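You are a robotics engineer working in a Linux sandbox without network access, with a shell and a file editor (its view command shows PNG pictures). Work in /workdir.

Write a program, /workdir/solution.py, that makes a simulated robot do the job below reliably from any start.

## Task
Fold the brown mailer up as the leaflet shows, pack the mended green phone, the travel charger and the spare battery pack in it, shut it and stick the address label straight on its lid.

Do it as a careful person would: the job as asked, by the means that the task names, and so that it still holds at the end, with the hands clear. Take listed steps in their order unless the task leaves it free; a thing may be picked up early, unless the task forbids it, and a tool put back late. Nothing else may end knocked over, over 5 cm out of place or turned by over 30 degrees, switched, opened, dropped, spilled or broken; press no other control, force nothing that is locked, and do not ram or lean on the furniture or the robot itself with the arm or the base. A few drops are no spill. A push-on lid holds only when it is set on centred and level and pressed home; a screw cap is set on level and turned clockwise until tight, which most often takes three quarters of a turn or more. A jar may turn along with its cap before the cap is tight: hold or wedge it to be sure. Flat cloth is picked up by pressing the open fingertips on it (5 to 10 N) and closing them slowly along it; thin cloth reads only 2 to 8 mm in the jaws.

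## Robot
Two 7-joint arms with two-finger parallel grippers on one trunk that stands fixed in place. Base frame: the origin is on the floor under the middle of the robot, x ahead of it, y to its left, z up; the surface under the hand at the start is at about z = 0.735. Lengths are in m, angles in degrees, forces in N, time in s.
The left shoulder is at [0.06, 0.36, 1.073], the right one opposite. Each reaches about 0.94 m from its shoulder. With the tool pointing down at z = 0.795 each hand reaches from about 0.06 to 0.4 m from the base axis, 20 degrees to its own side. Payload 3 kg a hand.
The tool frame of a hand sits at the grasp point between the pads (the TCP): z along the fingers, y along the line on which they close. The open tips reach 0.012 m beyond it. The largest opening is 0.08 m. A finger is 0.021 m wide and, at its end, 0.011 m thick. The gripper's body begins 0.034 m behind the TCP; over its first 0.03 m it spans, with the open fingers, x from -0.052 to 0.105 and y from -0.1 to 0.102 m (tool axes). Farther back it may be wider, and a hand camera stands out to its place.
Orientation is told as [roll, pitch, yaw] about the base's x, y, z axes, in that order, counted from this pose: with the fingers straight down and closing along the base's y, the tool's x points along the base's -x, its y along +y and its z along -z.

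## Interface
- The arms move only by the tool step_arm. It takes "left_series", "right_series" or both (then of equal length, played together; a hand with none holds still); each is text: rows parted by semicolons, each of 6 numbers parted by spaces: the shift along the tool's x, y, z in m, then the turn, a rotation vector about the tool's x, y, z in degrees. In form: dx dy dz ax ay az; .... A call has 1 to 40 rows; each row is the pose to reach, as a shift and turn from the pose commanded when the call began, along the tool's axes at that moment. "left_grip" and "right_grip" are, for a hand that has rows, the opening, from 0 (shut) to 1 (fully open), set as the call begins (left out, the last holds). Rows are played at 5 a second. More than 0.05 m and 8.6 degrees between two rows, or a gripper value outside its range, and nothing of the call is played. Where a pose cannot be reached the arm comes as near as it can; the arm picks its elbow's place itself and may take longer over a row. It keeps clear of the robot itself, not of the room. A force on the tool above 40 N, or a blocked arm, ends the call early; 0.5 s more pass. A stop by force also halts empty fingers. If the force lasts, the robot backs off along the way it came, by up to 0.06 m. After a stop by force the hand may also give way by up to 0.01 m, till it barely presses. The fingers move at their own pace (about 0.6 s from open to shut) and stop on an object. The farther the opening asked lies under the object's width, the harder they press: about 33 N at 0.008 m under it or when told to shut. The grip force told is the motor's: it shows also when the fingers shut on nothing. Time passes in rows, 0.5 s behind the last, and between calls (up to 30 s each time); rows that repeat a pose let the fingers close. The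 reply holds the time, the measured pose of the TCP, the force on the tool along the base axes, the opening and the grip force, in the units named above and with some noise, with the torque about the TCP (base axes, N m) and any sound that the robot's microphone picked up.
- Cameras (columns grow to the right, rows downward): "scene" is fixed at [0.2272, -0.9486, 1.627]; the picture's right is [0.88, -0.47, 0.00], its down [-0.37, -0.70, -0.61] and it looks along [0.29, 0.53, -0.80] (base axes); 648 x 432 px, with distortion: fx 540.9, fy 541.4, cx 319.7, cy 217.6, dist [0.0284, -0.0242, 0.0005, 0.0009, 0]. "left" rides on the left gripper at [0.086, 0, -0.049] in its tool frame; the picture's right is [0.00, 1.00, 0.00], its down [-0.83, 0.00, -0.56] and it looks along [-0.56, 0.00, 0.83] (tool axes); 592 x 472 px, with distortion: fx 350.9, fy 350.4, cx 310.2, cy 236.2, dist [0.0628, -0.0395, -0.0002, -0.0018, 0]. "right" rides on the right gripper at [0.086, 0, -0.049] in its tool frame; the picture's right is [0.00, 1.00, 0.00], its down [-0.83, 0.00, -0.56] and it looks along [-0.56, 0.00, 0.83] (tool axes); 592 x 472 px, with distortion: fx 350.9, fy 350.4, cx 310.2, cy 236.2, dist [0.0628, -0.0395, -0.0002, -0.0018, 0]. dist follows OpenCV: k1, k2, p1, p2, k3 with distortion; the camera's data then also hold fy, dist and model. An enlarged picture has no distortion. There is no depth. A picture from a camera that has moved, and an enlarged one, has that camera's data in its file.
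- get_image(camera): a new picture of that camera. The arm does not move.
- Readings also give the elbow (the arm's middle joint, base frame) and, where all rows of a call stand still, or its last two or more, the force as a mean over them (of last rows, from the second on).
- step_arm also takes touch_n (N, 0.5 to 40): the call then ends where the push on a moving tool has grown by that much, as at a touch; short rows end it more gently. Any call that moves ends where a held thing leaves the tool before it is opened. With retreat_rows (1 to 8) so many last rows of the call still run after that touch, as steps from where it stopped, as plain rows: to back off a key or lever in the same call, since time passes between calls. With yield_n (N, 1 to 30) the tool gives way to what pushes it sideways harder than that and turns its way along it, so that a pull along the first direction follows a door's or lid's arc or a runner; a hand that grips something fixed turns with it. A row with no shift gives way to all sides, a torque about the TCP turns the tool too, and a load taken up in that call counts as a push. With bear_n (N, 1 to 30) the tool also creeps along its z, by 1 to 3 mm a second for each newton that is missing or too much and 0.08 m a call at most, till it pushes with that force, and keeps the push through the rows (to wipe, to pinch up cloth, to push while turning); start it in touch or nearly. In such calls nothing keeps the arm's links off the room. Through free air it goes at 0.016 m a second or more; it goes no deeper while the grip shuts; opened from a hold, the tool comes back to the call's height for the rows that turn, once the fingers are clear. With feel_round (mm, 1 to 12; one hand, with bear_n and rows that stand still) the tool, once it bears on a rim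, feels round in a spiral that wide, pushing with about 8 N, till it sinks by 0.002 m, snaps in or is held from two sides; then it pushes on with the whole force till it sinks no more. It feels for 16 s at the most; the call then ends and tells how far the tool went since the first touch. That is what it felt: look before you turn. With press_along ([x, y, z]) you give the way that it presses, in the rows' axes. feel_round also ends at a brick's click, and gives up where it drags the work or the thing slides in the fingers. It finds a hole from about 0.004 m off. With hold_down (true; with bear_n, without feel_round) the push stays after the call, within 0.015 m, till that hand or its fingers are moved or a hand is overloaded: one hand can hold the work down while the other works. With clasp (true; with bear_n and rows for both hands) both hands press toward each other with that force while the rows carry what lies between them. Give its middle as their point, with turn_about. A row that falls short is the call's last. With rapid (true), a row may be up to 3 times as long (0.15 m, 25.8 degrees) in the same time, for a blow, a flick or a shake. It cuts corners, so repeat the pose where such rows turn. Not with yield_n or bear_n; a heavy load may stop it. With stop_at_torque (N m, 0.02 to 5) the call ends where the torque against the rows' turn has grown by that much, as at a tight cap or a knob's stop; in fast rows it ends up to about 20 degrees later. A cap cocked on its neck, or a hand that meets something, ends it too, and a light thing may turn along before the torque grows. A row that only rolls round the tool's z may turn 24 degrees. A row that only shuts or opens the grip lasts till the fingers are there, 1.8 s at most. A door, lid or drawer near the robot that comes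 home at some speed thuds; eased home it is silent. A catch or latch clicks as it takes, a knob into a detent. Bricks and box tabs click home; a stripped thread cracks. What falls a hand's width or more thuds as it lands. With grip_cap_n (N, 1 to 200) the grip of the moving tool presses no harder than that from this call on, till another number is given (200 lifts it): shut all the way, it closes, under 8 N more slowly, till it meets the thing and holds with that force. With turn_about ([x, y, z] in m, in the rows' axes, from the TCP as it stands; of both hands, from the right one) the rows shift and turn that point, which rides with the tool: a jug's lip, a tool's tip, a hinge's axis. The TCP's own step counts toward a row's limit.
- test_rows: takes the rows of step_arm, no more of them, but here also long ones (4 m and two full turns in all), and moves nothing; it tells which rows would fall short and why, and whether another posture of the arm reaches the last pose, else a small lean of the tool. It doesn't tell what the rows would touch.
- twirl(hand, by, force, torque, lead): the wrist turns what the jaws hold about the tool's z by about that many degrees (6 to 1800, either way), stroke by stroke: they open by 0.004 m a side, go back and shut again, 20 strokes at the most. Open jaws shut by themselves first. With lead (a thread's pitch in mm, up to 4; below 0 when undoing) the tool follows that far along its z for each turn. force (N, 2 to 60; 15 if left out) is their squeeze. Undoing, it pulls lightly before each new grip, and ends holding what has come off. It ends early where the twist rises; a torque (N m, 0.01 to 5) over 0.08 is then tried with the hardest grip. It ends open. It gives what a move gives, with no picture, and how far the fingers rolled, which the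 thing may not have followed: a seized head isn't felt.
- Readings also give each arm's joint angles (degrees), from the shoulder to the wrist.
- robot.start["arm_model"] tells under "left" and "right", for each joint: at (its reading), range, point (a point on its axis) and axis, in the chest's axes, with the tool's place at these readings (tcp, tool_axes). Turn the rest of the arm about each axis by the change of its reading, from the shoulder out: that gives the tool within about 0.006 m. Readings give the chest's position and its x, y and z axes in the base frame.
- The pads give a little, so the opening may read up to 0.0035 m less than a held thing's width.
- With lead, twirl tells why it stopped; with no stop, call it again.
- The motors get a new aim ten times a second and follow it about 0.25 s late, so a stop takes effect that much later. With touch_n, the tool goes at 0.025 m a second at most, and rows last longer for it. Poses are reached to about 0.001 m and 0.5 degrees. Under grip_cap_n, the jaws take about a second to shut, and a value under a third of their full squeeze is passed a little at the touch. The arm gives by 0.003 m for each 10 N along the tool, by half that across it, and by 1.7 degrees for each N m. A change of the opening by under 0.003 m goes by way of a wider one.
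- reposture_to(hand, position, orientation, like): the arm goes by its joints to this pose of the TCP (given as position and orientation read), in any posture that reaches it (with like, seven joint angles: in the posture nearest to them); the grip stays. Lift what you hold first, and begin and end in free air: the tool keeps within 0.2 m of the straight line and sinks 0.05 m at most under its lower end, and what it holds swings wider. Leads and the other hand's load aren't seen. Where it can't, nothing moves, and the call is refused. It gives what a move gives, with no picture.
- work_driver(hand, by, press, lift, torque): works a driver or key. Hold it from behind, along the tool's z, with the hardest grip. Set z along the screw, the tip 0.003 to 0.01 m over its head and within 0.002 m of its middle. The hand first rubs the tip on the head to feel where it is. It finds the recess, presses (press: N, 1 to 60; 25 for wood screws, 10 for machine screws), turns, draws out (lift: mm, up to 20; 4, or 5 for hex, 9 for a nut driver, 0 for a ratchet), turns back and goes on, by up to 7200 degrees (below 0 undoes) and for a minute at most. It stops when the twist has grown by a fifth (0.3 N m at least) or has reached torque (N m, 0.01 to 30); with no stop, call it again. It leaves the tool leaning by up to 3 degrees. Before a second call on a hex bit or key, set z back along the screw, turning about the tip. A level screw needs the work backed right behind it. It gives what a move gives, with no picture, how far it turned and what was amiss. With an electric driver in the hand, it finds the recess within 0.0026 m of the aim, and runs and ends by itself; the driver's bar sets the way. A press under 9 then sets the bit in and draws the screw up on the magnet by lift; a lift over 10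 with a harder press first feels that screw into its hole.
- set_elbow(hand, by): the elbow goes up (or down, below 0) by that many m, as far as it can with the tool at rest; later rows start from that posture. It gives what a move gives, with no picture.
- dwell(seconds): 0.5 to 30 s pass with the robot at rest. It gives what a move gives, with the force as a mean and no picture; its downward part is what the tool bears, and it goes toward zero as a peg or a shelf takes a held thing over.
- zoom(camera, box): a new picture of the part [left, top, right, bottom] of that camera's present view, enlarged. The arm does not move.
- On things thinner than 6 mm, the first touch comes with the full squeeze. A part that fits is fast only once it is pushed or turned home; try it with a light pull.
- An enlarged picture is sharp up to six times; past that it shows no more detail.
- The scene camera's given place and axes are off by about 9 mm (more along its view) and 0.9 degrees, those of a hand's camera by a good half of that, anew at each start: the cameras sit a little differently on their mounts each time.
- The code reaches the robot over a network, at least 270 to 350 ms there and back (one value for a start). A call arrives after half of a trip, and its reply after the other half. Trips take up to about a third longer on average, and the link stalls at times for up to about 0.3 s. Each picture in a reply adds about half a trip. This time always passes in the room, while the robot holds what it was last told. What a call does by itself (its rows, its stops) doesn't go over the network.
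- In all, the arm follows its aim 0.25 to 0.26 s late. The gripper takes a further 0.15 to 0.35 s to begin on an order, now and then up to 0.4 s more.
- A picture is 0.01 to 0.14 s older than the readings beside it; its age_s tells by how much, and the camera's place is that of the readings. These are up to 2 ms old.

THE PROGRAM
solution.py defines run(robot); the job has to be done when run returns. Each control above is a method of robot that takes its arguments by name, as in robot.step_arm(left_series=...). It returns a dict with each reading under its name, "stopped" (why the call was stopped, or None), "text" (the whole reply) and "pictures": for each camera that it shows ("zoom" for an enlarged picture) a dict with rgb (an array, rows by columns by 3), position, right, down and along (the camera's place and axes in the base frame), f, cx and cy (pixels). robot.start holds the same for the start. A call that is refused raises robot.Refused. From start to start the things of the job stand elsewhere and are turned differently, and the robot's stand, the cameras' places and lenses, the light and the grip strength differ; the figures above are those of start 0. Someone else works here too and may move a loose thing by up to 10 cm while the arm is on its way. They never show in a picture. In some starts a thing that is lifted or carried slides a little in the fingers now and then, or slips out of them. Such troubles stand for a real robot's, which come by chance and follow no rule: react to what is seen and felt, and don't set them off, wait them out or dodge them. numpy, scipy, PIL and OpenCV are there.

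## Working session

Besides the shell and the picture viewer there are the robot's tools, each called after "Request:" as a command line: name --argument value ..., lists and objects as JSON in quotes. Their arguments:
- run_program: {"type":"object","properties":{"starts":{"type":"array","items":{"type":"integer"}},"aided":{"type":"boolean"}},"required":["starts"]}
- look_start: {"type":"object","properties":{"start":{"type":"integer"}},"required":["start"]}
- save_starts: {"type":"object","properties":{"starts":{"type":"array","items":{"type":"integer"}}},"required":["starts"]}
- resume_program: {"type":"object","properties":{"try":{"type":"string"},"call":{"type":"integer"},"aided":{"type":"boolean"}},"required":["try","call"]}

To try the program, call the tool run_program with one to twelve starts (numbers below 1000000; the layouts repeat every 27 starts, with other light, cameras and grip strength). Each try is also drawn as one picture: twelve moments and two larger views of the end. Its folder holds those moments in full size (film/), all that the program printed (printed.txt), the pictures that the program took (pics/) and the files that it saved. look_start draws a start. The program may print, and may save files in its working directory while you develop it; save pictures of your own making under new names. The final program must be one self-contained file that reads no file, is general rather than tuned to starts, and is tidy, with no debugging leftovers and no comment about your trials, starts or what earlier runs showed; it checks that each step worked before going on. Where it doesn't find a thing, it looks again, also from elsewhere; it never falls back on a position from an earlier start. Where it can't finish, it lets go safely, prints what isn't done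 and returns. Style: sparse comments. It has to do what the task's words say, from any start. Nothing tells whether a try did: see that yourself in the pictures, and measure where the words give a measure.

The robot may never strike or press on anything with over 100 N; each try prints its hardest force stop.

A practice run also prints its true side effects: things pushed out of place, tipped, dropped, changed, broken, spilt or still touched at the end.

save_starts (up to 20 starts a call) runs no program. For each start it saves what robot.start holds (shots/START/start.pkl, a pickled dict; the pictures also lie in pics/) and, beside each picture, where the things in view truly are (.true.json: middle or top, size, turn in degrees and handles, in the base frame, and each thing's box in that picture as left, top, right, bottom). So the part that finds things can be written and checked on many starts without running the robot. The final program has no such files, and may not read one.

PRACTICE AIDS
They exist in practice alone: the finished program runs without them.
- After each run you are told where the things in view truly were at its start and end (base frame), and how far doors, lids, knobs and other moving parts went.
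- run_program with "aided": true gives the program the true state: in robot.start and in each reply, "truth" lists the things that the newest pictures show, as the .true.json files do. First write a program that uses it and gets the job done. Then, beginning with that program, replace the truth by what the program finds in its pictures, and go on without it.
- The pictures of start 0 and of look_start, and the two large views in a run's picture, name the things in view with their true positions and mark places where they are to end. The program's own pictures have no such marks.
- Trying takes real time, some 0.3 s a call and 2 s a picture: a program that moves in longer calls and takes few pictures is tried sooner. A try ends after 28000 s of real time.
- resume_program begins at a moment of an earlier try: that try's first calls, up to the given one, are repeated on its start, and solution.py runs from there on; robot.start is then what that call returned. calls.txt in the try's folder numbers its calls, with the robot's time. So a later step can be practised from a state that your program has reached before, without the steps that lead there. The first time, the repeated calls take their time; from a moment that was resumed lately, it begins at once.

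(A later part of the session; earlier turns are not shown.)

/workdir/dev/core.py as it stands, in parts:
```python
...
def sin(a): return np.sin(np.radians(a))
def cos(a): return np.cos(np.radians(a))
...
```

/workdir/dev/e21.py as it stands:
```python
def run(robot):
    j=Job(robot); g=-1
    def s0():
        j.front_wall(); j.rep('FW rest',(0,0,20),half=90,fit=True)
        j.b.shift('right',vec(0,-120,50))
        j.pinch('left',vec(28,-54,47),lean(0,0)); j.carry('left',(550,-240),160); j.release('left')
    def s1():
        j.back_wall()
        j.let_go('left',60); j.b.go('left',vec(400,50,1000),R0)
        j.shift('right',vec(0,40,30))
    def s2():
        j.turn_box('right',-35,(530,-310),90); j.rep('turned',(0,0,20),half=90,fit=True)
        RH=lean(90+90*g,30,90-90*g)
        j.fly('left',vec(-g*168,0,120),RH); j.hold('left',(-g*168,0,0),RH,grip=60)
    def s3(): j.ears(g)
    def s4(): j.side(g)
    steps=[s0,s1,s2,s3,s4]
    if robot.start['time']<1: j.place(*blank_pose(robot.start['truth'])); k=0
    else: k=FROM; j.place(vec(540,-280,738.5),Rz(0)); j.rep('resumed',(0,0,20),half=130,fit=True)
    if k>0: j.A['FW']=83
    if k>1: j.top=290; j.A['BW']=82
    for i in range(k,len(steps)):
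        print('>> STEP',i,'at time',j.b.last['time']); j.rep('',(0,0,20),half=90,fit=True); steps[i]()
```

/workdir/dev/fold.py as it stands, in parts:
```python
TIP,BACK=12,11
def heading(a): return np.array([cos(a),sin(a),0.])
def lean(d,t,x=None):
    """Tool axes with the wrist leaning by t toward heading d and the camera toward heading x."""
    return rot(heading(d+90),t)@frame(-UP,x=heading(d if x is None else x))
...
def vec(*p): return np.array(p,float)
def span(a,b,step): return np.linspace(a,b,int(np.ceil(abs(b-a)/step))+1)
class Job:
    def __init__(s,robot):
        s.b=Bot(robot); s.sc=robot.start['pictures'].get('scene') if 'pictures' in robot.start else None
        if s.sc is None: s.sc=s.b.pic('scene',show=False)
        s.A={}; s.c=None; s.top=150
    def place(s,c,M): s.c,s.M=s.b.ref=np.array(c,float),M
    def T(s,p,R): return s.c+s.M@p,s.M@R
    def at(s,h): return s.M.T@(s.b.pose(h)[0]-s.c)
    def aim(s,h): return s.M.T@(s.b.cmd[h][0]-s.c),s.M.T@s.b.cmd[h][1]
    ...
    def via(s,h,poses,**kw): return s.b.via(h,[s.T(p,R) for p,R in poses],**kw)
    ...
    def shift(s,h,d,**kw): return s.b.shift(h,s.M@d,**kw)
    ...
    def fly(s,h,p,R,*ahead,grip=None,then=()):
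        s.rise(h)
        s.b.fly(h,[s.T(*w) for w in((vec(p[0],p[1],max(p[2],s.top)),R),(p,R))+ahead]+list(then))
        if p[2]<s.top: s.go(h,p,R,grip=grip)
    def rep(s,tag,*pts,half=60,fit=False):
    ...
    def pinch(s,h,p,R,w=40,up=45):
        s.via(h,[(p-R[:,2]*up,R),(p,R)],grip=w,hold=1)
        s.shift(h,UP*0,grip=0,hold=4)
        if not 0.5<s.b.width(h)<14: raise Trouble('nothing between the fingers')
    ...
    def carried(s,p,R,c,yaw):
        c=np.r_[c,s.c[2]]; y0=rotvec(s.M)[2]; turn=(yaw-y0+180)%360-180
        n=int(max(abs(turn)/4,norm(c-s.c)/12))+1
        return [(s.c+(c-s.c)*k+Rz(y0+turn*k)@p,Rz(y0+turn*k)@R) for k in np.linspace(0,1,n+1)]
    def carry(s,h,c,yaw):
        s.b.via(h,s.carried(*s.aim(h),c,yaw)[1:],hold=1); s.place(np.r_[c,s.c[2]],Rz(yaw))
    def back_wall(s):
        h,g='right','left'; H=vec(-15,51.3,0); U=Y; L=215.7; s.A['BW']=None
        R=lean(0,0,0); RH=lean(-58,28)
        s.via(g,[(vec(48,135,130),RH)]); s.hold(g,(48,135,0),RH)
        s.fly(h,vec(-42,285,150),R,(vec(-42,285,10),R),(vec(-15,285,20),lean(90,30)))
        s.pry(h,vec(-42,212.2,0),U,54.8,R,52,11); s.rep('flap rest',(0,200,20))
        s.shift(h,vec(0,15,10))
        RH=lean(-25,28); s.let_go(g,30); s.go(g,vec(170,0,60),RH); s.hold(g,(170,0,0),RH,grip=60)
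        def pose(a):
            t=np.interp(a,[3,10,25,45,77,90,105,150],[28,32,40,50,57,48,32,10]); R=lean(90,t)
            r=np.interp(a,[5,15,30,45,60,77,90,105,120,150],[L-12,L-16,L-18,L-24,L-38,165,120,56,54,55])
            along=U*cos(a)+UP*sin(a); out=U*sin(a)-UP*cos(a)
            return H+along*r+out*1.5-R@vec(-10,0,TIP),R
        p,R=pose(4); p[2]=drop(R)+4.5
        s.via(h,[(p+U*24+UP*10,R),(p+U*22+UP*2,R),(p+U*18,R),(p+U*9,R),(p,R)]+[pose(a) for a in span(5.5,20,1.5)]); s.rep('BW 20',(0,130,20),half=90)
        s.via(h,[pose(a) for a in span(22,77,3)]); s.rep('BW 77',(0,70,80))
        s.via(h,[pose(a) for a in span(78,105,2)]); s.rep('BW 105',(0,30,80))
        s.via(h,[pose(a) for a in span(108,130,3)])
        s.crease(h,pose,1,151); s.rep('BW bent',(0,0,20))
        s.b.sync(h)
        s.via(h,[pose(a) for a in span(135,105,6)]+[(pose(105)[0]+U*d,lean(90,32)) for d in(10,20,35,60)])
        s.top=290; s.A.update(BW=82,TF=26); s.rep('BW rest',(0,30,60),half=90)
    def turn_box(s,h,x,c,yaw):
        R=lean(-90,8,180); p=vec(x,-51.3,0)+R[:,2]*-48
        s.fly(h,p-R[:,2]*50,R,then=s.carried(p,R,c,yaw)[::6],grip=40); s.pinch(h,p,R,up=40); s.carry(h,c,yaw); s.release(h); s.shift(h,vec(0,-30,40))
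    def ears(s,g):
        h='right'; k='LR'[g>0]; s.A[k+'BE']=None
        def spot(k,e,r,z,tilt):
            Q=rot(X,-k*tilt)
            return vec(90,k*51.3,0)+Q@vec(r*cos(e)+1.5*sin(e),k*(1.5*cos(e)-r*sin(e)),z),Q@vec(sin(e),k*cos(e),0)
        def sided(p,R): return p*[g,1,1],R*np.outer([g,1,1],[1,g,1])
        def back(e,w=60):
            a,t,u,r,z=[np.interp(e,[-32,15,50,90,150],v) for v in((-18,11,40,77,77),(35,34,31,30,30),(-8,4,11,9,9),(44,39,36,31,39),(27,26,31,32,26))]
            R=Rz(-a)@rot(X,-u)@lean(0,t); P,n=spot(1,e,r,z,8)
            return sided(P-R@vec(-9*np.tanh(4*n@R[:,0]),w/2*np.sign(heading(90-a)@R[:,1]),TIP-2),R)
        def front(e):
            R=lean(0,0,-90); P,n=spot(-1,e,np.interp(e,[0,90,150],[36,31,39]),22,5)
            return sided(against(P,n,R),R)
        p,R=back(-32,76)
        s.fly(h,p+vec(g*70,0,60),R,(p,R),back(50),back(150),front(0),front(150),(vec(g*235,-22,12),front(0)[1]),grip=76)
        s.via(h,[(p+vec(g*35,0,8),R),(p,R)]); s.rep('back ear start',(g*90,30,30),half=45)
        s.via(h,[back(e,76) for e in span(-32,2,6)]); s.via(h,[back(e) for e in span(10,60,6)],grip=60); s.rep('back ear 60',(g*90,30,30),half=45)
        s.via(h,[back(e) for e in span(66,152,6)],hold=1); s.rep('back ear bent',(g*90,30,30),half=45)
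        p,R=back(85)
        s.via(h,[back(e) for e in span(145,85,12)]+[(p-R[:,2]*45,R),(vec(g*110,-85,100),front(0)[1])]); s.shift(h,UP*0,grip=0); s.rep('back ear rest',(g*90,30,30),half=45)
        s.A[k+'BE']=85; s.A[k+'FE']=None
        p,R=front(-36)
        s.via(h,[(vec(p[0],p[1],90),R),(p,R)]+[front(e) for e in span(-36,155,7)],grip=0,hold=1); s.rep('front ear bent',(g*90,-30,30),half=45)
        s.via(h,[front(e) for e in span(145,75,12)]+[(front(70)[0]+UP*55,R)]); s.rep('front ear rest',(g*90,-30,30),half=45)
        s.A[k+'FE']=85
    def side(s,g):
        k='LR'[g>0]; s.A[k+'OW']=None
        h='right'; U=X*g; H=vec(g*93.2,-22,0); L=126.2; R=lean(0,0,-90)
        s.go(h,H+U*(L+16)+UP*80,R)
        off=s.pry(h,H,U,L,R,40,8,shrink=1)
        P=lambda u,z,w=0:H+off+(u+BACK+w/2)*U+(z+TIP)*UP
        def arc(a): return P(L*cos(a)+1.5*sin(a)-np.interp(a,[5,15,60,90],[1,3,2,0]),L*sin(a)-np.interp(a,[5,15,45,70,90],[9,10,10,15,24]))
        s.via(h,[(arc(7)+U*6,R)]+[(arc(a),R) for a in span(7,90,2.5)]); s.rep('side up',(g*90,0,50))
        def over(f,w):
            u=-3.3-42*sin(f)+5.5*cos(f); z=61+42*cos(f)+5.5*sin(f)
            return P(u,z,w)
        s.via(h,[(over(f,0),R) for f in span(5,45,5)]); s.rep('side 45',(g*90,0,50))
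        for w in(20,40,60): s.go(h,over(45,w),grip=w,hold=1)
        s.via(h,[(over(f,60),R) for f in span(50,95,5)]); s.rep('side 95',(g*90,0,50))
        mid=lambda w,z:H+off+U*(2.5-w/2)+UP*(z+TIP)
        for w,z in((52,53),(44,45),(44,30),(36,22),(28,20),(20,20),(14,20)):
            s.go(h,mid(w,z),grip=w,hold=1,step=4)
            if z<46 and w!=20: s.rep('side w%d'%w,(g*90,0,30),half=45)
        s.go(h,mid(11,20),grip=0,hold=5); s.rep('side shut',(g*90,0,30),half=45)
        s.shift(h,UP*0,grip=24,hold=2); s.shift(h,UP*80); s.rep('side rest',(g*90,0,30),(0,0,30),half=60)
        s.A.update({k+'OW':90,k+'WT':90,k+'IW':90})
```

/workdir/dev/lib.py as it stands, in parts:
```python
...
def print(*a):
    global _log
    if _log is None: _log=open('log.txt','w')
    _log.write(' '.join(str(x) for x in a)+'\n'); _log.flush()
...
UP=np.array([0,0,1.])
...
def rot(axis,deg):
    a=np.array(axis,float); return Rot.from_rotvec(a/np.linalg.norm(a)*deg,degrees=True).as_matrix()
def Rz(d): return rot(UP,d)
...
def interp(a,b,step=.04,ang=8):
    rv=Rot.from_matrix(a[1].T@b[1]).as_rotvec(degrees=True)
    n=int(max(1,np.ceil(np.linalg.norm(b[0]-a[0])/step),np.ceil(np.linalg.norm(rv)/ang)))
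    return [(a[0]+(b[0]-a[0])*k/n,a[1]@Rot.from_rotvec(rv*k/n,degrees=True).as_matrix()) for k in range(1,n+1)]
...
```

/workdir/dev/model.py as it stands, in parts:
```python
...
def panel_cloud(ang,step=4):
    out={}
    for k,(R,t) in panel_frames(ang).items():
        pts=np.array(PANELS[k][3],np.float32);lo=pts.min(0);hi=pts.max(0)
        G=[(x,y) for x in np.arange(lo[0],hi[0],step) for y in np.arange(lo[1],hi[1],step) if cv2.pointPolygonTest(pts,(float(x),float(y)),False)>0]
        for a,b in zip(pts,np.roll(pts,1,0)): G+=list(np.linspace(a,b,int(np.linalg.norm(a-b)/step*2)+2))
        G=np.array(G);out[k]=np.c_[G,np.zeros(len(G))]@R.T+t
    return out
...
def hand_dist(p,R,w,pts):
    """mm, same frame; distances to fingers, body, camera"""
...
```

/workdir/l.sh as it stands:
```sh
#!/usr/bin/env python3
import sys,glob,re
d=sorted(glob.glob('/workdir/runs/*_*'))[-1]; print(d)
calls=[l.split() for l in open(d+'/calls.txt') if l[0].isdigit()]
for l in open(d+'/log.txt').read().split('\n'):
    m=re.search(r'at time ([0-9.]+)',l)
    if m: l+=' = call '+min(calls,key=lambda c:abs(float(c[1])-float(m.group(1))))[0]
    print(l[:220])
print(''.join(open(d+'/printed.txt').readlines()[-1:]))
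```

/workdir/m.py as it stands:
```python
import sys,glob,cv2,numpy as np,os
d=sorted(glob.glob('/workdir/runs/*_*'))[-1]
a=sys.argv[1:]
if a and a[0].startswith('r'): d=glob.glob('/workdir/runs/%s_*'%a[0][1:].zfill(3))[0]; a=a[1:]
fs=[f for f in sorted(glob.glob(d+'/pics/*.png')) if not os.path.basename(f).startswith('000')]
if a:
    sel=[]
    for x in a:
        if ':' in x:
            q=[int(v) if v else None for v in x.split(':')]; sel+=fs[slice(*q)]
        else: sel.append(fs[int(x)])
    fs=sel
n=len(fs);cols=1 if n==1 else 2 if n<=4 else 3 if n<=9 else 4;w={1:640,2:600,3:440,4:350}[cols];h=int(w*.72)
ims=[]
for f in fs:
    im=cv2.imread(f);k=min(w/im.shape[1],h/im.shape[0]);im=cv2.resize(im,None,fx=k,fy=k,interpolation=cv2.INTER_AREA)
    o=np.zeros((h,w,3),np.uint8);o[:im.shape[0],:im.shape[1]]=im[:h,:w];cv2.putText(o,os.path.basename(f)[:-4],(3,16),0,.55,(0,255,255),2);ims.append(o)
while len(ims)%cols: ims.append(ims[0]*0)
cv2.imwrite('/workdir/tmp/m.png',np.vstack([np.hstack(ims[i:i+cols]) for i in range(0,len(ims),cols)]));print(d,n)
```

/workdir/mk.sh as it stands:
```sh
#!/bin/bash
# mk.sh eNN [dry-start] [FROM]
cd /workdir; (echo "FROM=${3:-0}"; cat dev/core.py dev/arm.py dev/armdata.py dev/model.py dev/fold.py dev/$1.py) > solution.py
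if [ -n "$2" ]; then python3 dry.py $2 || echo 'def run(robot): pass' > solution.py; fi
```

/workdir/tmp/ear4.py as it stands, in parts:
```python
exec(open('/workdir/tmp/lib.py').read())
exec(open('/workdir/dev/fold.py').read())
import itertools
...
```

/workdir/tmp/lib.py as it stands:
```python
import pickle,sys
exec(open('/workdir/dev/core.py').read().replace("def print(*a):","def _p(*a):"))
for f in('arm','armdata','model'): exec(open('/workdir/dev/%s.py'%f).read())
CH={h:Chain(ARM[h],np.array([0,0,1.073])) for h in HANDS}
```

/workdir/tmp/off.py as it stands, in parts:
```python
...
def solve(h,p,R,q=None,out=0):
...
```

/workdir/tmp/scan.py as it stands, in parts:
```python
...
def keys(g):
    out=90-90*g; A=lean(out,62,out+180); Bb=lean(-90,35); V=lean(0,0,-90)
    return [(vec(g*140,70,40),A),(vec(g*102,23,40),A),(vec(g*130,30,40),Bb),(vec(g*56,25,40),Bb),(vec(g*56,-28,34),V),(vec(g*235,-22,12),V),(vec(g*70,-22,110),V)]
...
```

Request:
resume_program --try "064_start7" --call 118 --aided true

```text
start 7: the program ran to its end; ended at 257 s after 16 calls; force stops 1, the hardest at 40 N; side effects: pk label feed is still touched; pk box left front ear is still touched; pk box flap is still touched; pk box right inner is still touched; picture: runs/065_start7/film.png
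truly, at the start (base frame, m): brown mailer middle [0.547, -0.282, 0.738], turned 132.0 degrees; mended green phone middle [0.558, -0.632, 0.743], turned 1.0 degrees; brown mailer inside top [0.544, -0.285, 0.74], turned 132.0 degrees; travel charger middle [0.399, -0.657, 0.745], turned 134.0 degrees; spare battery pack middle [0.644, -0.739, 0.743], turned 92.0 degrees; address label middle [0.466, 0.021, 0.81], turned -95.0 degrees; brown mailer right front ear middle [0.533, -0.145, 0.738], turned to -0.0 degrees (shut 90.0, open 0.0); label feeder middle [0.509, 0.017, 0.772], turned -95.0 degrees; brown mailer front wall middle [0.608, -0.228, 0.738], turned to 0.0 degrees (shut 90.0, open 0.0); brown mailer left lid wing middle [0.495, -0.468, 0.738], turned to 0.0 degrees (shut 90.0, open 0.0); brown mailer right outer wall middle [0.465, -0.189, 0.738], turned to -0.0 degrees (shut 90.0, open 0.0); brown mailer tuck flap middle [0.368, -0.441, 0.738], turned to -0.0 degrees (shut 90.0, open 0.0); brown mailer right wall top middle [0.442, -0.164, 0.738], turned to -0.0 degrees (shut 90.0, open 0.0); brown mailer lid middle [0.425, -0.39, 0.738], turned to -0.0 degrees (shut 90.0, open 0.0); brown mailer right inner wall middle [0.421, -0.139, 0.738], turned to -0.0 degrees (shut 90.0, open 0.0); brown mailer left back ear middle [0.561, -0.42, 0.738], turned to 0.0 degrees (shut 90.0, open 0.0)
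truly, at the end (base frame, m): brown mailer middle [0.531, -0.312, 0.745], turned 90.0 degrees; mended green phone middle [0.558, -0.632, 0.743], turned 1.0 degrees; brown mailer inside top [0.527, -0.312, 0.747], turned 90.0 degrees; travel charger middle [0.399, -0.657, 0.745], turned 134.0 degrees; spare battery pack middle [0.644, -0.739, 0.743], turned 92.0 degrees; address label middle [0.466, 0.021, 0.81], turned -95.0 degrees; brown mailer left front ear middle [0.559, -0.42, 0.772], turned to 29.2 degrees (shut 90.0, open 0.0); brown mailer right inner wall middle [0.532, -0.121, 0.738], turned to 1.6 degrees (shut 90.0, open 0.0); brown mailer right outer wall middle [0.532, -0.188, 0.739], turned to 2.3 degrees (shut 90.0, open 0.0); brown mailer left outer wall middle [0.53, -0.435, 0.745], turned to -14.4 degrees (shut 90.0, open 0.0); brown mailer left wall top middle [0.53, -0.468, 0.739], turned to 6.1 degrees (shut 90.0, open 0.0); brown mailer right front ear middle [0.573, -0.198, 0.766], turned to -10.2 degrees (shut 90.0, open 0.0); brown mailer left inner wall middle [0.53, -0.501, 0.739], turned to 4.9 degrees (shut 90.0, open 0.0); brown mailer right back ear middle [0.466, -0.198, 0.764], turned to -13.0 degrees (shut 90.0, open 0.0); brown mailer left back ear middle [0.49, -0.402, 0.786], turned to 81.7 degrees (shut 90.0, open 0.0); brown mailer front wall middle [0.569, -0.31, 0.772], turned to 117.2 degrees (shut 90.0, open 0.0)
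truly, parts that move: brown mailer right front ear turns from 90 (shut) to 0 (open) degrees: -0 at the start, -27.4 to -0 on the way, -10.2 at the end; brown mailer front wall turns from 90 (shut) to 0 (open) degrees: 0 at the start, 0 to 148.5 on the way, 117.2 at the end; brown mailer left lid wing turns from 90 (shut) to 0 (open) degrees: 0 at the start, 0 to 2.3 on the way, 0.6 at the end; brown mailer right outer wall turns from 90 (shut) to 0 (open) degrees: -0 at the start, -0.5 to 2.6 on the way, 2.3 at the end; brown mailer tuck flap turns from 90 (shut) to 0 (open) degrees: -0 at the start, -0 to 54 on the way, 25 at the end; brown mailer right wall top turns from 90 (shut) to 0 (open) degrees: -0 at the start, -1.1 to -0 on the way, -1.1 at the end; brown mailer lid turns from 90 (shut) to 0 (open) degrees: -0 at the start, -5.3 to 11.4 on the way, 0.9 at the end; brown mailer right inner wall turns from 90 (shut) to 0 (open) degrees: -0 at the start, -0 to 1.6 on the way, 1.6 at the end
```

```bash
cd /workdir; ./l.sh | cut -c1-150; python3 m.py -6:
```

```text
/workdir/runs/065_start7
>> resumed FW=81 LBE=82 LFE=-10 RBE=-13 RFE=-10 RIW=1 ([0.532, -0.312, 0.739], 90.0, 0)
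#4 t=244 r [-108.8  -81.3   32.5] err [-0.5  3.2  0.5] 0.1 F [-0.3  0.2  0.6] w 0.2 g 122 
>> start FW=81 LBE=82 LFE=-10 RBE=-13 RFE=-10 RIW=1 ([0.532, -0.312, 0.739], 90.0, 0)
#6 t=246 r [-116.4  -70.7   33.8] err [-1.2  2.3  0.8] 0.1 F [ 0.5 -0.7  0. ] w 0.2 g 124 
>> e -15 FW=85 LBE=82 LFE=-3 RBE=-13 RFE=-10 RIW=1 ([0.532, -0.312, 0.739], 90.0, 0)
#8 t=248 r [-127.8  -61.9   32.8] err [-1.8  1.8 -1. ] 0.1 F [-0.6 -1.4  0.8] w 0.2 g 131 
>> e 0 FW=93 LBE=82 RBE=-13 RFE=-10 RIW=1 ([0.532, -0.312, 0.739], 90.0, 0)
#10 t=250 r [-135.1  -52.8   32.8] err [-1.6  1.8 -1.8] 0.1 F [ 0.7 -0.1 -0.9] w 0.2 g 134 
>> e 15 FW=100 LBE=82 LFE=11 RBE=-13 RFE=-10 RIW=1 ([0.532, -0.312, 0.739], 90.0, 0)
#12 t=252 r [-132.8  -45.    34.4] err [-2.4  1.4 -0.9] 0.2 F [-2.3 -2.1 -0.4] w 0.2 g 130 
>> e 30 FW=108 LBE=82 LFE=18 LIW=1 LOW=-4 LWT=1 RBE=-13 RFE=-10 RIW=1 ROW=1 ([0.532, -0.312, 0.74], 90.0, 1)
#14 t=254 r [-129.6  -39.4   36.5] err [-4.9  0.3  0.6] 0.3 F [-8.7 -2.8  2.5] w 0.2 g 126 
>> e 45 FW=113 LBE=82 LFE=25 LIW=3 LOW=-10 LWT=4 RBE=-13 RFE=-10 RIW=1 ROW=2 ([0.531, -0.312, 0.743], 90.0, 2)
#16 t=256 r [-126.4  -35.6   38.4] err [-8.8 -0.8  2.1] 0.5 F [-16.3  -5.3   3.8] w 0.2 g 122 
>> e 60 FW=117 LBE=82 LFE=29 LIW=5 LOW=-14 LWT=6 RBE=-13 RFE=-10 RIW=2 ROW=2 ([0.531, -0.312, 0.745], 90.0, 3)


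/workdir/runs/065_start7 6
```

View /workdir/tmp/m.png

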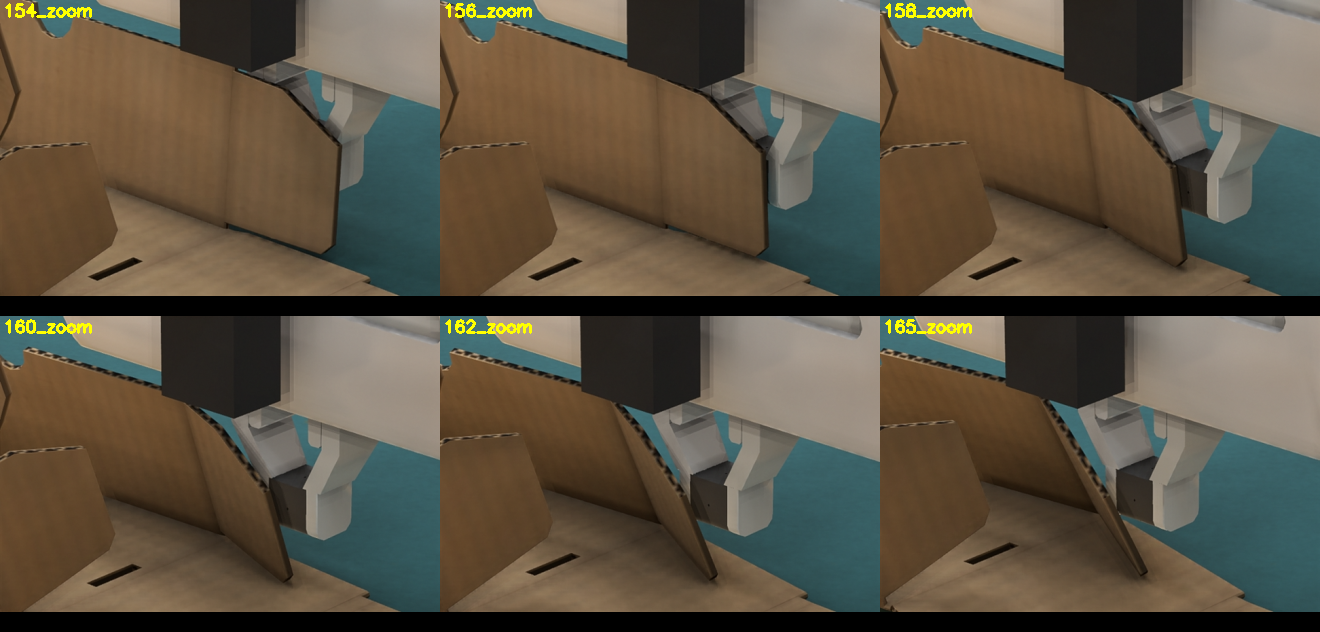

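```bash
cd /workdir; python3 - <<'EOF'
s=open('dev/fold.py').read()
a=s.index("        def spot(k,e"); b=s.index("        p,R=back(-32,76)")
s=s[:a]+"        back=lambda e,w=60:ear_pose(g,1,e,w)\n        front=lambda e:ear_pose(g,-1,e,0)\n"+s[b:]
s=s.replace("class Job:",'''def ear_pose(g,k,e,w):
    """The pose that has pushed an ear (side g; k 1 back, -1 front) to the angle e, touching it low so that its wall stays up."""
    if k>0: keys=[-32,15,35,52,90,150],(-18,9,24,40,77,77),(35,34,33,31,30,30),(-4,6,10,11,9,9),(44,40,39,36,31,39),(12,10,14,24,26,21)
    else: keys=[-36,20,50,70,90,150],(10,25,40,55,85,90),(30,30,30,22,5,0),(-10,-10,-5,0,0,0),(41,41,39,36,32,39),(6,6,8,16,22,22)
    a,t,u,r,z=[np.interp(e,keys[0],v) for v in keys[1:]]
    R=Rz(-a)@rot(X,-u)@lean(0,t); Q=rot(X,-k*6); H=vec(90,k*51.3,0)
    along=Q@vec(cos(e),-k*sin(e),0); n=Q@vec(sin(e),k*cos(e),0)
    tip=np.array([(x,y,TIP) for x in(-9,9) for y in((w/2,w/2+10) if w else(-10,10))])*[1,np.sign(heading(90-a)@R[:,1]),1]@R.T
    p=np.linalg.solve([n,along,UP],[n@H+1.5-(tip@n).min(),along@(H-tip.mean(0))+r,z-tip[:,2].min()])
    return p*[g,1,1],R*np.outer([g,1,1],[1,g,1])
class Job:''')
s=s.replace("(vec(g*110,-85,100),front(0)[1])])","(vec(g*135,-85,100),front(-36)[1])])").replace("(vec(g*235,-22,12),front(0)[1])","(vec(g*235,-22,12),front(150)[1])")
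s=s.replace("s.via(h,[(vec(p[0],p[1],90),R),(p,R)]+[front(e) for e in span(-36,155,7)],grip=0,hold=1); s.rep","s.via(h,[(p+vec(g*15,-10,50),R),(p+vec(0,-3,8),R),(p,R)]+[front(e) for e in span(-36,45,6)]); s.rep('front ear 45',(g*90,-30,30),half=45)\n        s.via(h,[front(e) for e in span(50,155,7)],hold=1); s.rep")
s=s.replace("span(145,75,12)]+[(front(70)[0]+UP*55,R)]","span(145,90,12)]+[(front(90)[0]+vec(g*15,0,d),front(150)[1]) for d in(0,55)]")
s=s.replace("s.via(h,[back(e) for e in span(10,60,6)],grip=60); s.rep('back ear 60'","s.via(h,[back(e) for e in span(10,45,6)],grip=60); s.rep('back ear 45'").replace("span(66,152,6)","span(50,152,6)")
s=s.replace("R=lean(-90,8,180); p=vec(x,-51.3,0)+R[:,2]*-48","R=lean(-90,3,180); p=vec(x,-51.3,0)+R[:,2]*-48")
s=s.replace("'back ear 45',(g*90,30,30)","'back ear 45',(g*90,30,30),(0,60,30)").replace("'back ear rest',(g*90,30,30)","'back ear rest',(g*90,30,30),(0,60,30)")
open('dev/fold.py','w').write(s)
EOF
cat > tmp/ear5.py <<'EOF'
exec(open('/workdir/tmp/lib.py').read())
exec(open('/workdir/dev/fold.py').read())
tab=np.array([(x,y,0) for x in range(60,300,8) for y in range(-220,200,8)],float)
for k in(1,-1):
  print(k)
  for e in (-32,-15,0,15,25,35,45,52,60,70,80,90,110,130,152):
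    w=0 if k<0 else 76 if e<3 else 60
    p,R=ear_pose(1,k,e,w); me='RBE' if k>0 else 'RFE'; res={}
    for W in(76,88):
        C=panel_cloud({'BW':W,'FW':W+4,'TF':25,'RBE':max(e,-13) if k>0 else 82,'LBE':-13,'RFE':-10 if k>0 else max(e,-10),'LFE':-10},6); C['tab']=tab
        for n,v in C.items():
            if n!='tab' and np.abs(v[:,2]).max()<1: continue
            f,b,c=hand_dist(p,R,w,v)
            if n==me: f=99
            for nm,x in(('f',f),('b',b),('c',c)):
                if x<res.get((n,nm),10): res[n,nm]=x
    print(e,p,' '.join('%s.%s=%.0f'%(*n,v) for n,v in res.items()))
EOF
python3 tmp/ear5.py
```

```text
1
-32 [143.5  43.5  24.3] tab.f=6 tab.c=2 RLW.b=2
-15 [142.3  29.   26. ] tab.c=5 RLW.b=9
0 [137.8  17.2  28. ] tab.f=10 tab.c=8
15 [131.9  15.2  29.1] tab.f=9 tab.c=8
25 [125.8   9.3  32.4] 
35 [118.9   4.4  35.7] RFE.f=9
45 [108.9   2.1  41.9] RFE.f=7
52 [101.9   1.7  46.3] FW.f=7 RFE.f=9
60 [93.9  1.3 46.4] FW.f=9
70 [84.2  2.6 46.6] 
80 [75.   5.6 46.8] 
90 [66.6 10.2 47. ] 
110 [56.3  6.2 45.3] 
130 [43.5  6.6 43.6] 
152 [29.3 13.9 42. ] 
-1
-32 [122.9 -89.2  22.4] tab.f=5 tab.c=9
-15 [131.9 -78.   22.4] tab.f=6 tab.c=8
0 [136.  -69.6  22.4] tab.f=6 tab.c=8
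15 [138.  -59.6  22.4] tab.f=6 tab.c=8
25 [137.2 -52.1  22.6] tab.f=7 tab.c=9
35 [134.4 -44.4  23.1] tab.f=6 tab.c=9
45 [129.6 -36.9  23.5] tab.f=8 tab.c=10
52 [125.7 -32.9  24.4] FW.b=6 RFE.b=7 tab.f=8
60 [122.7 -30.8  27.2] FW.b=3 RFE.b=5
70 [118.2 -27.9  30.5] FW.b=3 RFE.b=5
80 [111.2 -25.   32.8] FW.b=2 RFE.b=4 FW.f=5
90 [102.3 -22.6  34.7] RFE.b=7 FW.b=6
110 [ 91.1 -17.2  34.5] RFE.b=7 FW.b=8
130 [ 77.9 -16.1  34.3] 
152 [ 62.2 -22.7  34. ] FW.b=9
```

```bash
cd /workdir; python3 - <<'EOF'
s=open('dev/fold.py').read()
s=s.replace("(30,30,30,22,5,0),(-10,-10,-5,0,0,0),(41,41,39,36,32,39),(6,6,8,16,22,22)","(30,30,30,26,8,0),(-10,-10,-5,0,0,0),(41,41,39,36,32,39),(6,6,11,23,25,22)")
s=s.replace("(12,10,14,24,26,21)","(14,11,15,24,26,21)")
s=s.replace("back(-32,76)","back(-27,76)").replace("span(-32,2,6)","span(-27,2,6)").replace("front(-36)","front(-30)").replace("span(-36,45,6)","span(-30,45,6)")
open('dev/fold.py','w').write(s)
EOF
./mk.sh e21 7 0 | grep -v 'cam 5'; ./mk.sh e21 "" 2
```

```text
!! call 83 ['right'] ik 0 gap 43 [array([ -63.3,   57.6,   60.5,  121.2,  -39.3,   65.8, -144.3])]
  near 27 left FW finger -3 [ 28. -54.  47.]
  near 65 right FW finger -3 [-35.  -53.8  47.9]
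  near 87 right FW body 6 [-110.   -25.8   38.1]
  near 105 right LFE finger -2 [-69.5 -22.   62.3]
  near 107 right LFE finger -2 [-73.5 -22.   39.3]
  near 108 right LFE finger -1 [-78.2 -22.   33. ]
  near 108 right LFE body 6 [-80.2 -22.   32. ]
  near 109 right LFE body 6 [-84.2 -22.   32. ]
  near 110 right LFE body 6 [-87.2 -22.   32. ]
  near 111 right LFE finger -4 [-88.7 -22.   32. ]
  near 111 right LFE body 6 [-88.7 -22.   32. ]
  near 112 right LFE body 6 [-88.7 -22.   32. ]
dry ok gap 43 113 calls 282 s
```

Request:
resume_program --try "064_start7" --call 86 --aided true

```text
start 7: the program crashed; ended at 255 s after 39 calls; force stops 2, the hardest at 44 N; side effects: pk box left front ear is still touched; pk box right side is still touched; pk box right roll is still touched; picture: runs/066_start7/film.png
truly, at the start (base frame, m): brown mailer middle [0.547, -0.282, 0.738], turned 132.0 degrees; mended green phone middle [0.558, -0.632, 0.743], turned 1.0 degrees; brown mailer inside top [0.544, -0.285, 0.74], turned 132.0 degrees; travel charger middle [0.399, -0.657, 0.745], turned 134.0 degrees; spare battery pack middle [0.644, -0.739, 0.743], turned 92.0 degrees; address label middle [0.466, 0.021, 0.81], turned -95.0 degrees; brown mailer right front ear middle [0.533, -0.145, 0.738], turned to -0.0 degrees (shut 90.0, open 0.0); label feeder middle [0.509, 0.017, 0.772], turned -95.0 degrees; brown mailer front wall middle [0.608, -0.228, 0.738], turned to 0.0 degrees (shut 90.0, open 0.0); brown mailer left lid wing middle [0.495, -0.468, 0.738], turned to 0.0 degrees (shut 90.0, open 0.0); brown mailer right outer wall middle [0.465, -0.189, 0.738], turned to -0.0 degrees (shut 90.0, open 0.0); brown mailer tuck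 flap middle [0.368, -0.441, 0.738], turned to -0.0 degrees (shut 90.0, open 0.0); brown mailer right wall top middle [0.442, -0.164, 0.738], turned to -0.0 degrees (shut 90.0, open 0.0); brown mailer lid middle [0.425, -0.39, 0.738], turned to -0.0 degrees (shut 90.0, open 0.0); brown mailer right inner wall middle [0.421, -0.139, 0.738], turned to -0.0 degrees (shut 90.0, open 0.0); brown mailer left back ear middle [0.561, -0.42, 0.738], turned to 0.0 degrees (shut 90.0, open 0.0)
truly, at the end (base frame, m): brown mailer middle [0.511, -0.292, 0.739], turned 84.0 degrees; mended green phone middle [0.558, -0.632, 0.743], turned 1.0 degrees; travel charger middle [0.399, -0.657, 0.745], turned 134.0 degrees; spare battery pack middle [0.644, -0.739, 0.743], turned 92.0 degrees; address label middle [0.467, 0.021, 0.81], turned -95.0 degrees; brown mailer left front ear middle [0.536, -0.401, 0.768], turned to 45.8 degrees (shut 90.0, open 0.0); brown mailer right outer wall middle [0.524, -0.169, 0.738], turned to -0.0 degrees (shut 90.0, open 0.0); brown mailer right inner wall middle [0.53, -0.102, 0.739], turned to 0.3 degrees (shut 90.0, open 0.0); brown mailer right front ear middle [0.578, -0.186, 0.768], turned to -10.2 degrees (shut 90.0, open 0.0); brown mailer left outer wall middle [0.499, -0.415, 0.739], turned to 0.0 degrees (shut 90.0, open 0.0); brown mailer left wall top middle [0.495, -0.449, 0.739], turned to 0.2 degrees (shut 90.0, open 0.0); brown mailer right back ear middle [0.46, -0.174, 0.766], turned to -10.6 degrees (shut 90.0, open 0.0); brown mailer left back ear middle [0.465, -0.382, 0.772], turned to 78.8 degrees (shut 90.0, open 0.0); brown mailer left inner wall middle [0.492, -0.482, 0.739], turned to 0.6 degrees (shut 90.0, open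 0.0); brown mailer front wall middle [0.562, -0.297, 0.769], turned to 90.0 degrees (shut 90.0, open 0.0); brown mailer right lid wing middle [0.445, -0.18, 0.846], turned to 0.9 degrees (shut 90.0, open 0.0)
truly, parts that move: brown mailer right front ear turns from 90 (shut) to 0 (open) degrees: -0 at the start, -27.4 to -0 on the way, -10.2 at the end; brown mailer front wall turns from 90 (shut) to 0 (open) degrees: 0 at the start, 0 to 148.5 on the way, 90 at the end; brown mailer left lid wing turns from 90 (shut) to 0 (open) degrees: 0 at the start, 0 to 0.6 on the way, 0.5 at the end; brown mailer right outer wall turns from 90 (shut) to 0 (open) degrees: -0 at the start, -0.5 to 2.5 on the way, -0 at the end; brown mailer tuck flap turns from 90 (shut) to 0 (open) degrees: -0 at the start, -0 to 124.5 on the way, 63.5 at the end; brown mailer right wall top turns from 90 (shut) to 0 (open) degrees: -0 at the start, -1.1 to 0.3 on the way, 0.3 at the end; brown mailer lid turns from 90 (shut) to 0 (open) degrees: -0 at the start, -5.3 to 11.4 on the way, 0.3 at the end; brown mailer right inner wall turns from 90 (shut) to 0 (open) degrees: -0 at the start, -0 to 1.2 on the way, 0.3 at the end
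Traceback (most recent call last):
  File "solution.py", line 458, in run
    print('>> STEP',i,'at time',j.b.last['time']); j.rep('',(0,0,20),half=90,fit=True); steps[i]()
                                                                                        ~~~~~~~~^^
  File "solution.py", line 450, in s3
    def s3(): j.ears(g)
              ~~~~~~^^^
  File "solution.py", line 412, in ears
    s.via(h,[front(e) for e in span(50,155,7)],hold=1); s.rep('front ear bent',(g*90,-30,30),half=45)
    ~~~~~^^^^^^^^^^^^^^^^^^^^^^^^^^^^^^^^^^^^^^^^^^^^^
  File "solution.py", line 278, in via
    def via(s,h,poses,**kw): return s.b.via(h,[s.T(p,R) for p,R in poses],**kw)
                                    ~~~~~~~^^^^^^^^^^^^^^^^^^^^^^^^^^^^^^^^^^^^
  File "solution.py", line 112, in via
    return s.play({h:path+[path[-1]]*hold},{h:grip},**kw)
           ~~~~~~^^^^^^^^^^^^^^^^^^^^^^^^^^^^^^^^^^^^^^^^
  File "solution.py", line 105, in play
    if not soft and 'as much as was asked' not in s.last['text']: raise Trouble(s.last['stopped'])
                                                                  ^^^^^^^^^^^^^^^^^^^^^^^^^^^^^^^^
<run_path>.Trouble: stopped in row 14 (right hand): the force on the tool passed its limit at 44 N (the readings are from after the stop); the commanded pose is now the measured one
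```

```bash
cd /workdir; ./l.sh > tmp/o.txt; sed '/STEP 3/,$d' tmp/o.txt | grep  -e '>>' -e wall | cut -c1-150 ; sed -n '/STEP 3/,$p' tmp/o.txt | cut -c1-150; python3 m.py -12:
```

```text
>> resumed BW=87 FW=87 L=2 LBE=-13 RBE=-13 TF=25 ([0.544, -0.24, 0.739], 161.0, 0)
>> STEP 2 at time 179.3 = call 86
>>  BW=87 FW=87 L=2 LBE=-13 RBE=-13 TF=25 ([0.544, -0.24, 0.739], 161.0, 0)
>> turned BW=75 FW=86 LBE=-12 LFE=-10 RFE=-10 TF=64 ([0.531, -0.312, 0.738], 90.0, 0)
>> STEP 3 at time 217.6 = call 106
>>  FW=86 LFE=-10 RBE=-12 RFE=-10 TF=64 ([0.531, -0.312, 0.739], 90.0, 0)
#23 t=220 r [-36.3 -85.4 288.9] err [-3.1 -0.4 -1.1] 0.2 F [-0.6  0.9 -0.5] w 39.5 g 195 
#24 t=224 r [-213.2   38.8  290.4] err [ 0.3 -0.6  0.4] 0.1 F [-0.9  0.1  0.4] w 39.5 g 350 
   q 8 [-125.9   38.4   99.6  133.2   -3.9   61.7  -93.2] [-124.9   40.6   99.1  132.9   -6.4   62.   -91.1]
#25 t=226 r [-208.4   41.7   84.9] err [ 5.1  2.3 -1.8] 0.1 F [0.4 0.1 0.4] w 75.6 g 284 
#26 t=227 r [-141.2   39.7   26. ] err [ 2.3  0.3 -0.7] 0.1 F [-1.3  0.5  0.7] w 75.6 g 215 
>> back ear start LBE=-9 LFE=-10 LOW=-3 RBE=-12 RFE=-10 RIW=1 ROW=2 RWT=-1 ([0.531, -0.312, 0.742], 90.0, 2)
#28 t=230 r [-136.8   15.    29.2] err [ 0.1 -0.9 -0.3] 0.3 F [-1.1  0.5  0. ] w 75.8 g 209 
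#29 t=232 r [-108.8    1.6   41.4] err [ 0.1 -0.5 -0.9] 0.1 F [-0.8  1.6 -0.6] w 60.1 g 180 
>> back ear 45 LBE=41 LFE=-10 LOW=-1 RBE=-12 RFE=-10 RIW=1 ROW=2 ([0.531, -0.312, 0.743], 90.0, 3)
#32 t=238 r [-28.8  13.8  41. ] err [ 0.5 -0.  -1. ] 0.3 F [-0.7 -0.9 -0.5] w 59.5 g 43 
>> back ear bent BW=74 FW=85 LBE=148 RBE=-12 RFE=-10 RIW=1 RWT=-1 ([0.531, -0.312, 0.739], 90.0, 0)
#34 t=243 r [-135.2  -85.3   98.8] err [-0.2 -0.3 -1.2] 0.1 F [-0.6 -0.1 -0.8] w 59.5 g 220 
#35 t=244 r [-135.4  -85.5   98.7] err [-0.4 -0.5 -1.3] 0.3 F [-0.2 -0.   0. ] w 0.1 g 220 
>> back ear rest LFE=-10 RBE=-12 RFE=-10 RIW=1 RWT=-1 ([0.531, -0.312, 0.739], 90.0, 0)
#38 t=251 r [-129.2  -36.7   25.5] err [ 0.4  0.5 -0.5] 0.1 F [-0.1 -1.4 -0.1] w 0.1 g 196 
>> front ear 45 LBE=79 LFE=44 RBE=-12 RFE=-10 RIW=1 RWT=-1 ([0.531, -0.312, 0.739], 90.0, 0)
#40 t=255 r [-108.4  -21.    41.2] err [-47.9   3.5   7.2] 6.8 F [-0.8 -1.6  0.4] w 0.1 g 104 stopped in row 14 (right hand): the force on the tool pa

<run_path>.Trouble: stopped in row 14 (right hand): the force on the tool passed its limit at 44 N (the readings are from after the stop); the command

/workdir/runs/066_start7 12
```

```bash
cd /workdir; python3 - <<'EOF'
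s=open('dev/fold.py').read()
a=s.index("def ear_pose("); b=s.index("    a,t,u,r,z=")
s=s[:a]+'''STROKES=dict(back=([-32,15,35,52,90,120,150],(-12,9,24,40,77,77,77),(35,34,33,31,30,30,30),(-4,6,10,11,9,9,9),(46,41,39,37,33,30,38),(14,11,15,24,26,24,21)),
    low=([-30,40,88],(55,30,20),(28,30,30),(0,0,0),(43,42,36),(5,5,7)),
    high=([25,90,120,155],(90,)*4,(0,)*4,(0,)*4,(46,31,25,31),(23,)*4))
def ear_pose(g,stroke,e,w=0):
    """The pose that has pushed an ear of side g to the angle e, touching it low so that its wall stays up."""
    keys=STROKES[stroke]; k=1 if stroke=='back' else -1
'''+s[b:]
a=s.index("        back=lambda e,w=60"); b=s.index("    def side(s,g):")
s=s[:a]+'''        back=lambda e,w=60:ear_pose(g,'back',e,w); low=lambda e:ear_pose(g,'low',e); high=lambda e:ear_pose(g,'high',e)
        p,R=back(-27,76)
        s.fly(h,p+vec(g*70,0,60),R,(p,R),back(50),back(150),low(0),high(150),(vec(g*235,-22,12),high(150)[1]),grip=76)
        s.via(h,[(p+vec(g*35,0,8),R),(p+vec(g*10,0,2),R),(p,R)]); s.rep('back ear start',(g*90,30,30),half=45)
        s.via(h,[back(e,76) for e in span(-27,2,6)]); s.via(h,[back(e) for e in span(10,156,6)],grip=60,hold=1); s.rep('back ear bent',(g*90,30,30),half=45)
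        p,R=back(85)
        s.via(h,[back(e) for e in span(145,85,12)]+[(p-R[:,2]*45,R),(vec(g*135,-95,100),low(-30)[1])]); s.rep('back ear rest',(g*70,50,30),half=45)
        s.A[k+'BE']=85; s.A[k+'FE']=None
        p,R=low(-30)
        s.via(h,[(p+vec(g*15,-10,50),R)],grip=0,hold=2)
        s.via(h,[(p+vec(0,-3,8),R),(p,R)]+[low(e) for e in span(-30,88,7)]); s.rep('front ear 88',(g*90,-30,30),half=45)
        p,R=high(25)
        s.via(h,[low(e) for e in (70,50,30)]+[(p+vec(g*12,-8,8),R),(p,R)]); s.rep('front ear between',(g*90,-30,30),half=45)
        s.via(h,[high(e) for e in span(25,100,7)],hold=1); s.rep('front ear 100',(g*90,-30,30),half=45)
        s.via(h,[high(e) for e in span(105,155,7)],hold=1); s.rep('front ear bent',(g*90,-30,30),half=45)
        s.via(h,[high(e) for e in span(145,90,12)]+[(high(90)[0]+vec(g*15,0,d),R) for d in(0,55)]); s.rep('front ear rest',(g*90,-30,30),(g*70,50,30),half=45)
        s.A[k+'FE']=85
'''+s[b:]
a=s.index("    def turn_box(s"); b=s.index("    def ears(s,g):")
s=s[:a]+'''    def turn_box(s,h,x,c,yaw):
        R=lean(-90,5,180); p=vec(x,-51.3,0)+R[:,2]*-48; Ra=lean(-90,20,180); way=[(p+vec(0,-22,40),Ra),(p+vec(0,-5,14),lean(-90,12,180))]
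        s.fly(h,p+vec(0,-45,70),Ra,then=s.carried(p,R,c,yaw)[::6],grip=40); s.via(h,way); s.pinch(h,p,R,up=0); s.carry(h,c,yaw)
        s.shift(h,UP*0,grip=40,hold=3); s.via(h,way[::-1]+[(p+vec(0,-55,80),Ra)])
'''+s[b:]
open('dev/fold.py','w').write(s)
EOF
sed -i "s/if k>1: j.top=290; j.A\['BW'\]=82/if k>1: j.top=290; j.A.update(BW=87,TF=26)/" dev/e21.py; sed -i "s/s.A.update(BW=82,TF=26)/s.A.update(BW=88,L=2,TF=26)/" dev/fold.py
./mk.sh e21 7 0 | grep -v 'cam 5'; ./mk.sh e21 "" 2
```

```text
!! call 82 ['right'] ik 0 gap 41 [array([ -63.7,   57.7,   60.8,  121.8,  -39.6,   65.7, -144. ])]
  near 27 left FW finger -3 [ 28. -54.  47.]
  near 66 right FW finger -2 [-35.  -55.5  47.8]
  near 80 right LLW body 1 [-141.2   39.3   26.7]
  near 81 right LLW body 1 [-141.2   39.3   26.7]
  near 85 right FW body 4 [-108.9  -18.8   21.9]
  near 87 right TF body 6 [-104.   -22.5   35. ]
  near 88 right TF body 6 [-95.8 -23.   35. ]
  near 89 right TF body 6 [-101.5  -22.6   35. ]
  near 99 right TF body 7 [-104.8  -22.   114.2]
  near 100 right TF body 5 [-74.2 -22.  106.6]
  near 101 right TF body 5 [-84.2 -22.  106.6]
  near 102 right TF body 5 [-94.2 -22.  106.6]
  near 103 right TF body 5 [-104.2  -22.   106.6]
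  near 104 right TF body 5 [-87.7 -22.   74.8]
  near 105 right TF body 5 [-68.8 -22.   65. ]
  near 106 right TF body 5 [-70.2 -22.   62.3]
  near 106 right LFE finger -1 [-70.2 -22.   62.3]
  near 107 right TF body 5 [-72.8 -22.   49.5]
  near 108 right TF body 5 [-75.5 -22.   36.7]
  near 108 right LFE finger -1 [-74.2 -22.   39.3]
  near 109 right TF body 5 [-78.8 -22.   33. ]
  near 109 right LFE finger -1 [-78.8 -22.   33. ]
  near 109 right LFE body 6 [-80.8 -22.   32. ]
  near 110 right TF body 5 [-84.8 -22.   32. ]
  near 110 right LFE body 6 [-84.8 -22.   32. ]
  near 111 right TF body 5 [-87.8 -22.   32. ]
  near 111 right LFE body 6 [-87.8 -22.   32. ]
  near 112 right TF body 5 [-89.3 -22.   32. ]
  near 112 right LFE finger -4 [-89.3 -22.   32. ]
  near 112 right LFE body 6 [-89.3 -22.   32. ]
  near 113 right TF body 5 [-89.3 -22.   32. ]
  near 113 right LFE body 6 [-89.3 -22.   32. ]
  near 114 right TF body 5 [-89.3 -22.   72. ]
dry ok gap 41 114 calls 287 s
```

```bash
cd /workdir; python3 - <<'EOF'
s=open('dev/fold.py').read()
s=s.replace("(90,)*4,(0,)*4,(0,)*4,(46,31,25,31),(23,)*4)","(90,)*4,(4,)*4,(0,)*4,(46,31,25,31),(23,)*4)")
s=s.replace("L=126.2; R=lean(0,0,-90)","L=126.2; R=lean(-90,4)")
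s=s.replace("(28,30,30),(0,0,0),(43,42,36)","(28,30,32),(0,0,0),(43,42,37)").replace("span(-30,88,7)","span(-30,82,7)")
s=s.replace("(-12,9,24,40,77,77,77),(35,34","(-16,9,24,40,77,77,77),(36,34")
open('dev/fold.py','w').write(s)
EOF
./mk.sh e21 "" 2
```

```text
(no output)
```

Request:
resume_program --try "064_start7" --call 86 --aided true

```text
start 7: the program ran to its end; ended at 399 s after 110 calls; force stops 0; side effects: pk label feed is still touched; pk box right inner is still touched; picture: runs/067_start7/film.png
truly, at the start (base frame, m): brown mailer middle [0.547, -0.282, 0.738], turned 132.0 degrees; mended green phone middle [0.558, -0.632, 0.743], turned 1.0 degrees; brown mailer inside top [0.544, -0.285, 0.74], turned 132.0 degrees; travel charger middle [0.399, -0.657, 0.745], turned 134.0 degrees; spare battery pack middle [0.644, -0.739, 0.743], turned 92.0 degrees; address label middle [0.466, 0.021, 0.81], turned -95.0 degrees; brown mailer right front ear middle [0.533, -0.145, 0.738], turned to -0.0 degrees (shut 90.0, open 0.0); label feeder middle [0.509, 0.017, 0.772], turned -95.0 degrees; brown mailer front wall middle [0.608, -0.228, 0.738], turned to 0.0 degrees (shut 90.0, open 0.0); brown mailer left lid wing middle [0.495, -0.468, 0.738], turned to 0.0 degrees (shut 90.0, open 0.0); brown mailer right outer wall middle [0.465, -0.189, 0.738], turned to -0.0 degrees (shut 90.0, open 0.0); brown mailer tuck flap middle [0.368, -0.441, 0.738], turned to -0.0 degrees (shut 90.0, open 0.0); brown mailer right wall top middle [0.442, -0.164, 0.738], turned to -0.0 degrees (shut 90.0, open 0.0); brown mailer lid middle [0.425, -0.39, 0.738], turned to -0.0 degrees (shut 90.0, open 0.0); brown mailer right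 inner wall middle [0.421, -0.139, 0.738], turned to -0.0 degrees (shut 90.0, open 0.0); brown mailer left back ear middle [0.561, -0.42, 0.738], turned to 0.0 degrees (shut 90.0, open 0.0)
truly, at the end (base frame, m): brown mailer middle [0.531, -0.312, 0.739], turned 90.0 degrees; mended green phone middle [0.558, -0.632, 0.743], turned 1.0 degrees; brown mailer inside top [0.527, -0.312, 0.74], turned 90.0 degrees; travel charger middle [0.399, -0.657, 0.745], turned 134.0 degrees; spare battery pack middle [0.644, -0.739, 0.743], turned 92.0 degrees; address label middle [0.466, 0.021, 0.81], turned -95.0 degrees; brown mailer right wall top middle [0.53, -0.154, 0.738], turned to -0.9 degrees (shut 90.0, open 0.0); brown mailer right inner wall middle [0.53, -0.121, 0.738], turned to 1.4 degrees (shut 90.0, open 0.0); brown mailer right outer wall middle [0.53, -0.188, 0.739], turned to -0.5 degrees (shut 90.0, open 0.0); brown mailer left inner wall middle [0.531, -0.412, 0.806], turned to 67.3 degrees (shut 90.0, open 0.0); brown mailer left wall top middle [0.531, -0.44, 0.792], turned to 36.7 degrees (shut 90.0, open 0.0); brown mailer left front ear middle [0.571, -0.404, 0.774], turned to 84.3 degrees (shut 90.0, open 0.0); brown mailer right front ear middle [0.595, -0.2, 0.765], turned to -10.0 degrees (shut 90.0, open 0.0); brown mailer right back ear middle [0.462, -0.2, 0.763], turned to -12.9 degrees (shut 90.0, open 0.0); brown mailer left outer wall middle [0.531, -0.423, 0.764], turned to 55.7 degrees (shut 90.0, open 0.0); brown mailer left back ear middle [0.488, -0.406, 0.774], turned to 79.6 degrees (shut 90.0, open 0.0)
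truly, parts that move: brown mailer right front ear turns from 90 (shut) to 0 (open) degrees: -0 at the start, -10.2 to -0 on the way, -10 at the end; brown mailer front wall turns from 90 (shut) to 0 (open) degrees: 0 at the start, 0 to 86.9 on the way, 69.4 at the end; brown mailer left lid wing turns from 90 (shut) to 0 (open) degrees: 0 at the start, 0 to 1.3 on the way, 1.3 at the end; brown mailer right outer wall turns from 90 (shut) to 0 (open) degrees: -0 at the start, -0.5 to 1.3 on the way, -0.5 at the end; brown mailer tuck flap turns from 90 (shut) to 0 (open) degrees: -0 at the start, -0 to 26.2 on the way, 26.2 at the end; brown mailer right wall top turns from 90 (shut) to 0 (open) degrees: -0 at the start, -1.1 to -0 on the way, -0.9 at the end; brown mailer lid turns from 90 (shut) to 0 (open) degrees: -0 at the start, -0 to 1.5 on the way, 0.9 at the end; brown mailer right inner wall turns from 90 (shut) to 0 (open) degrees: -0 at the start, -0 to 1.4 on the way, 1.4 at the end
```

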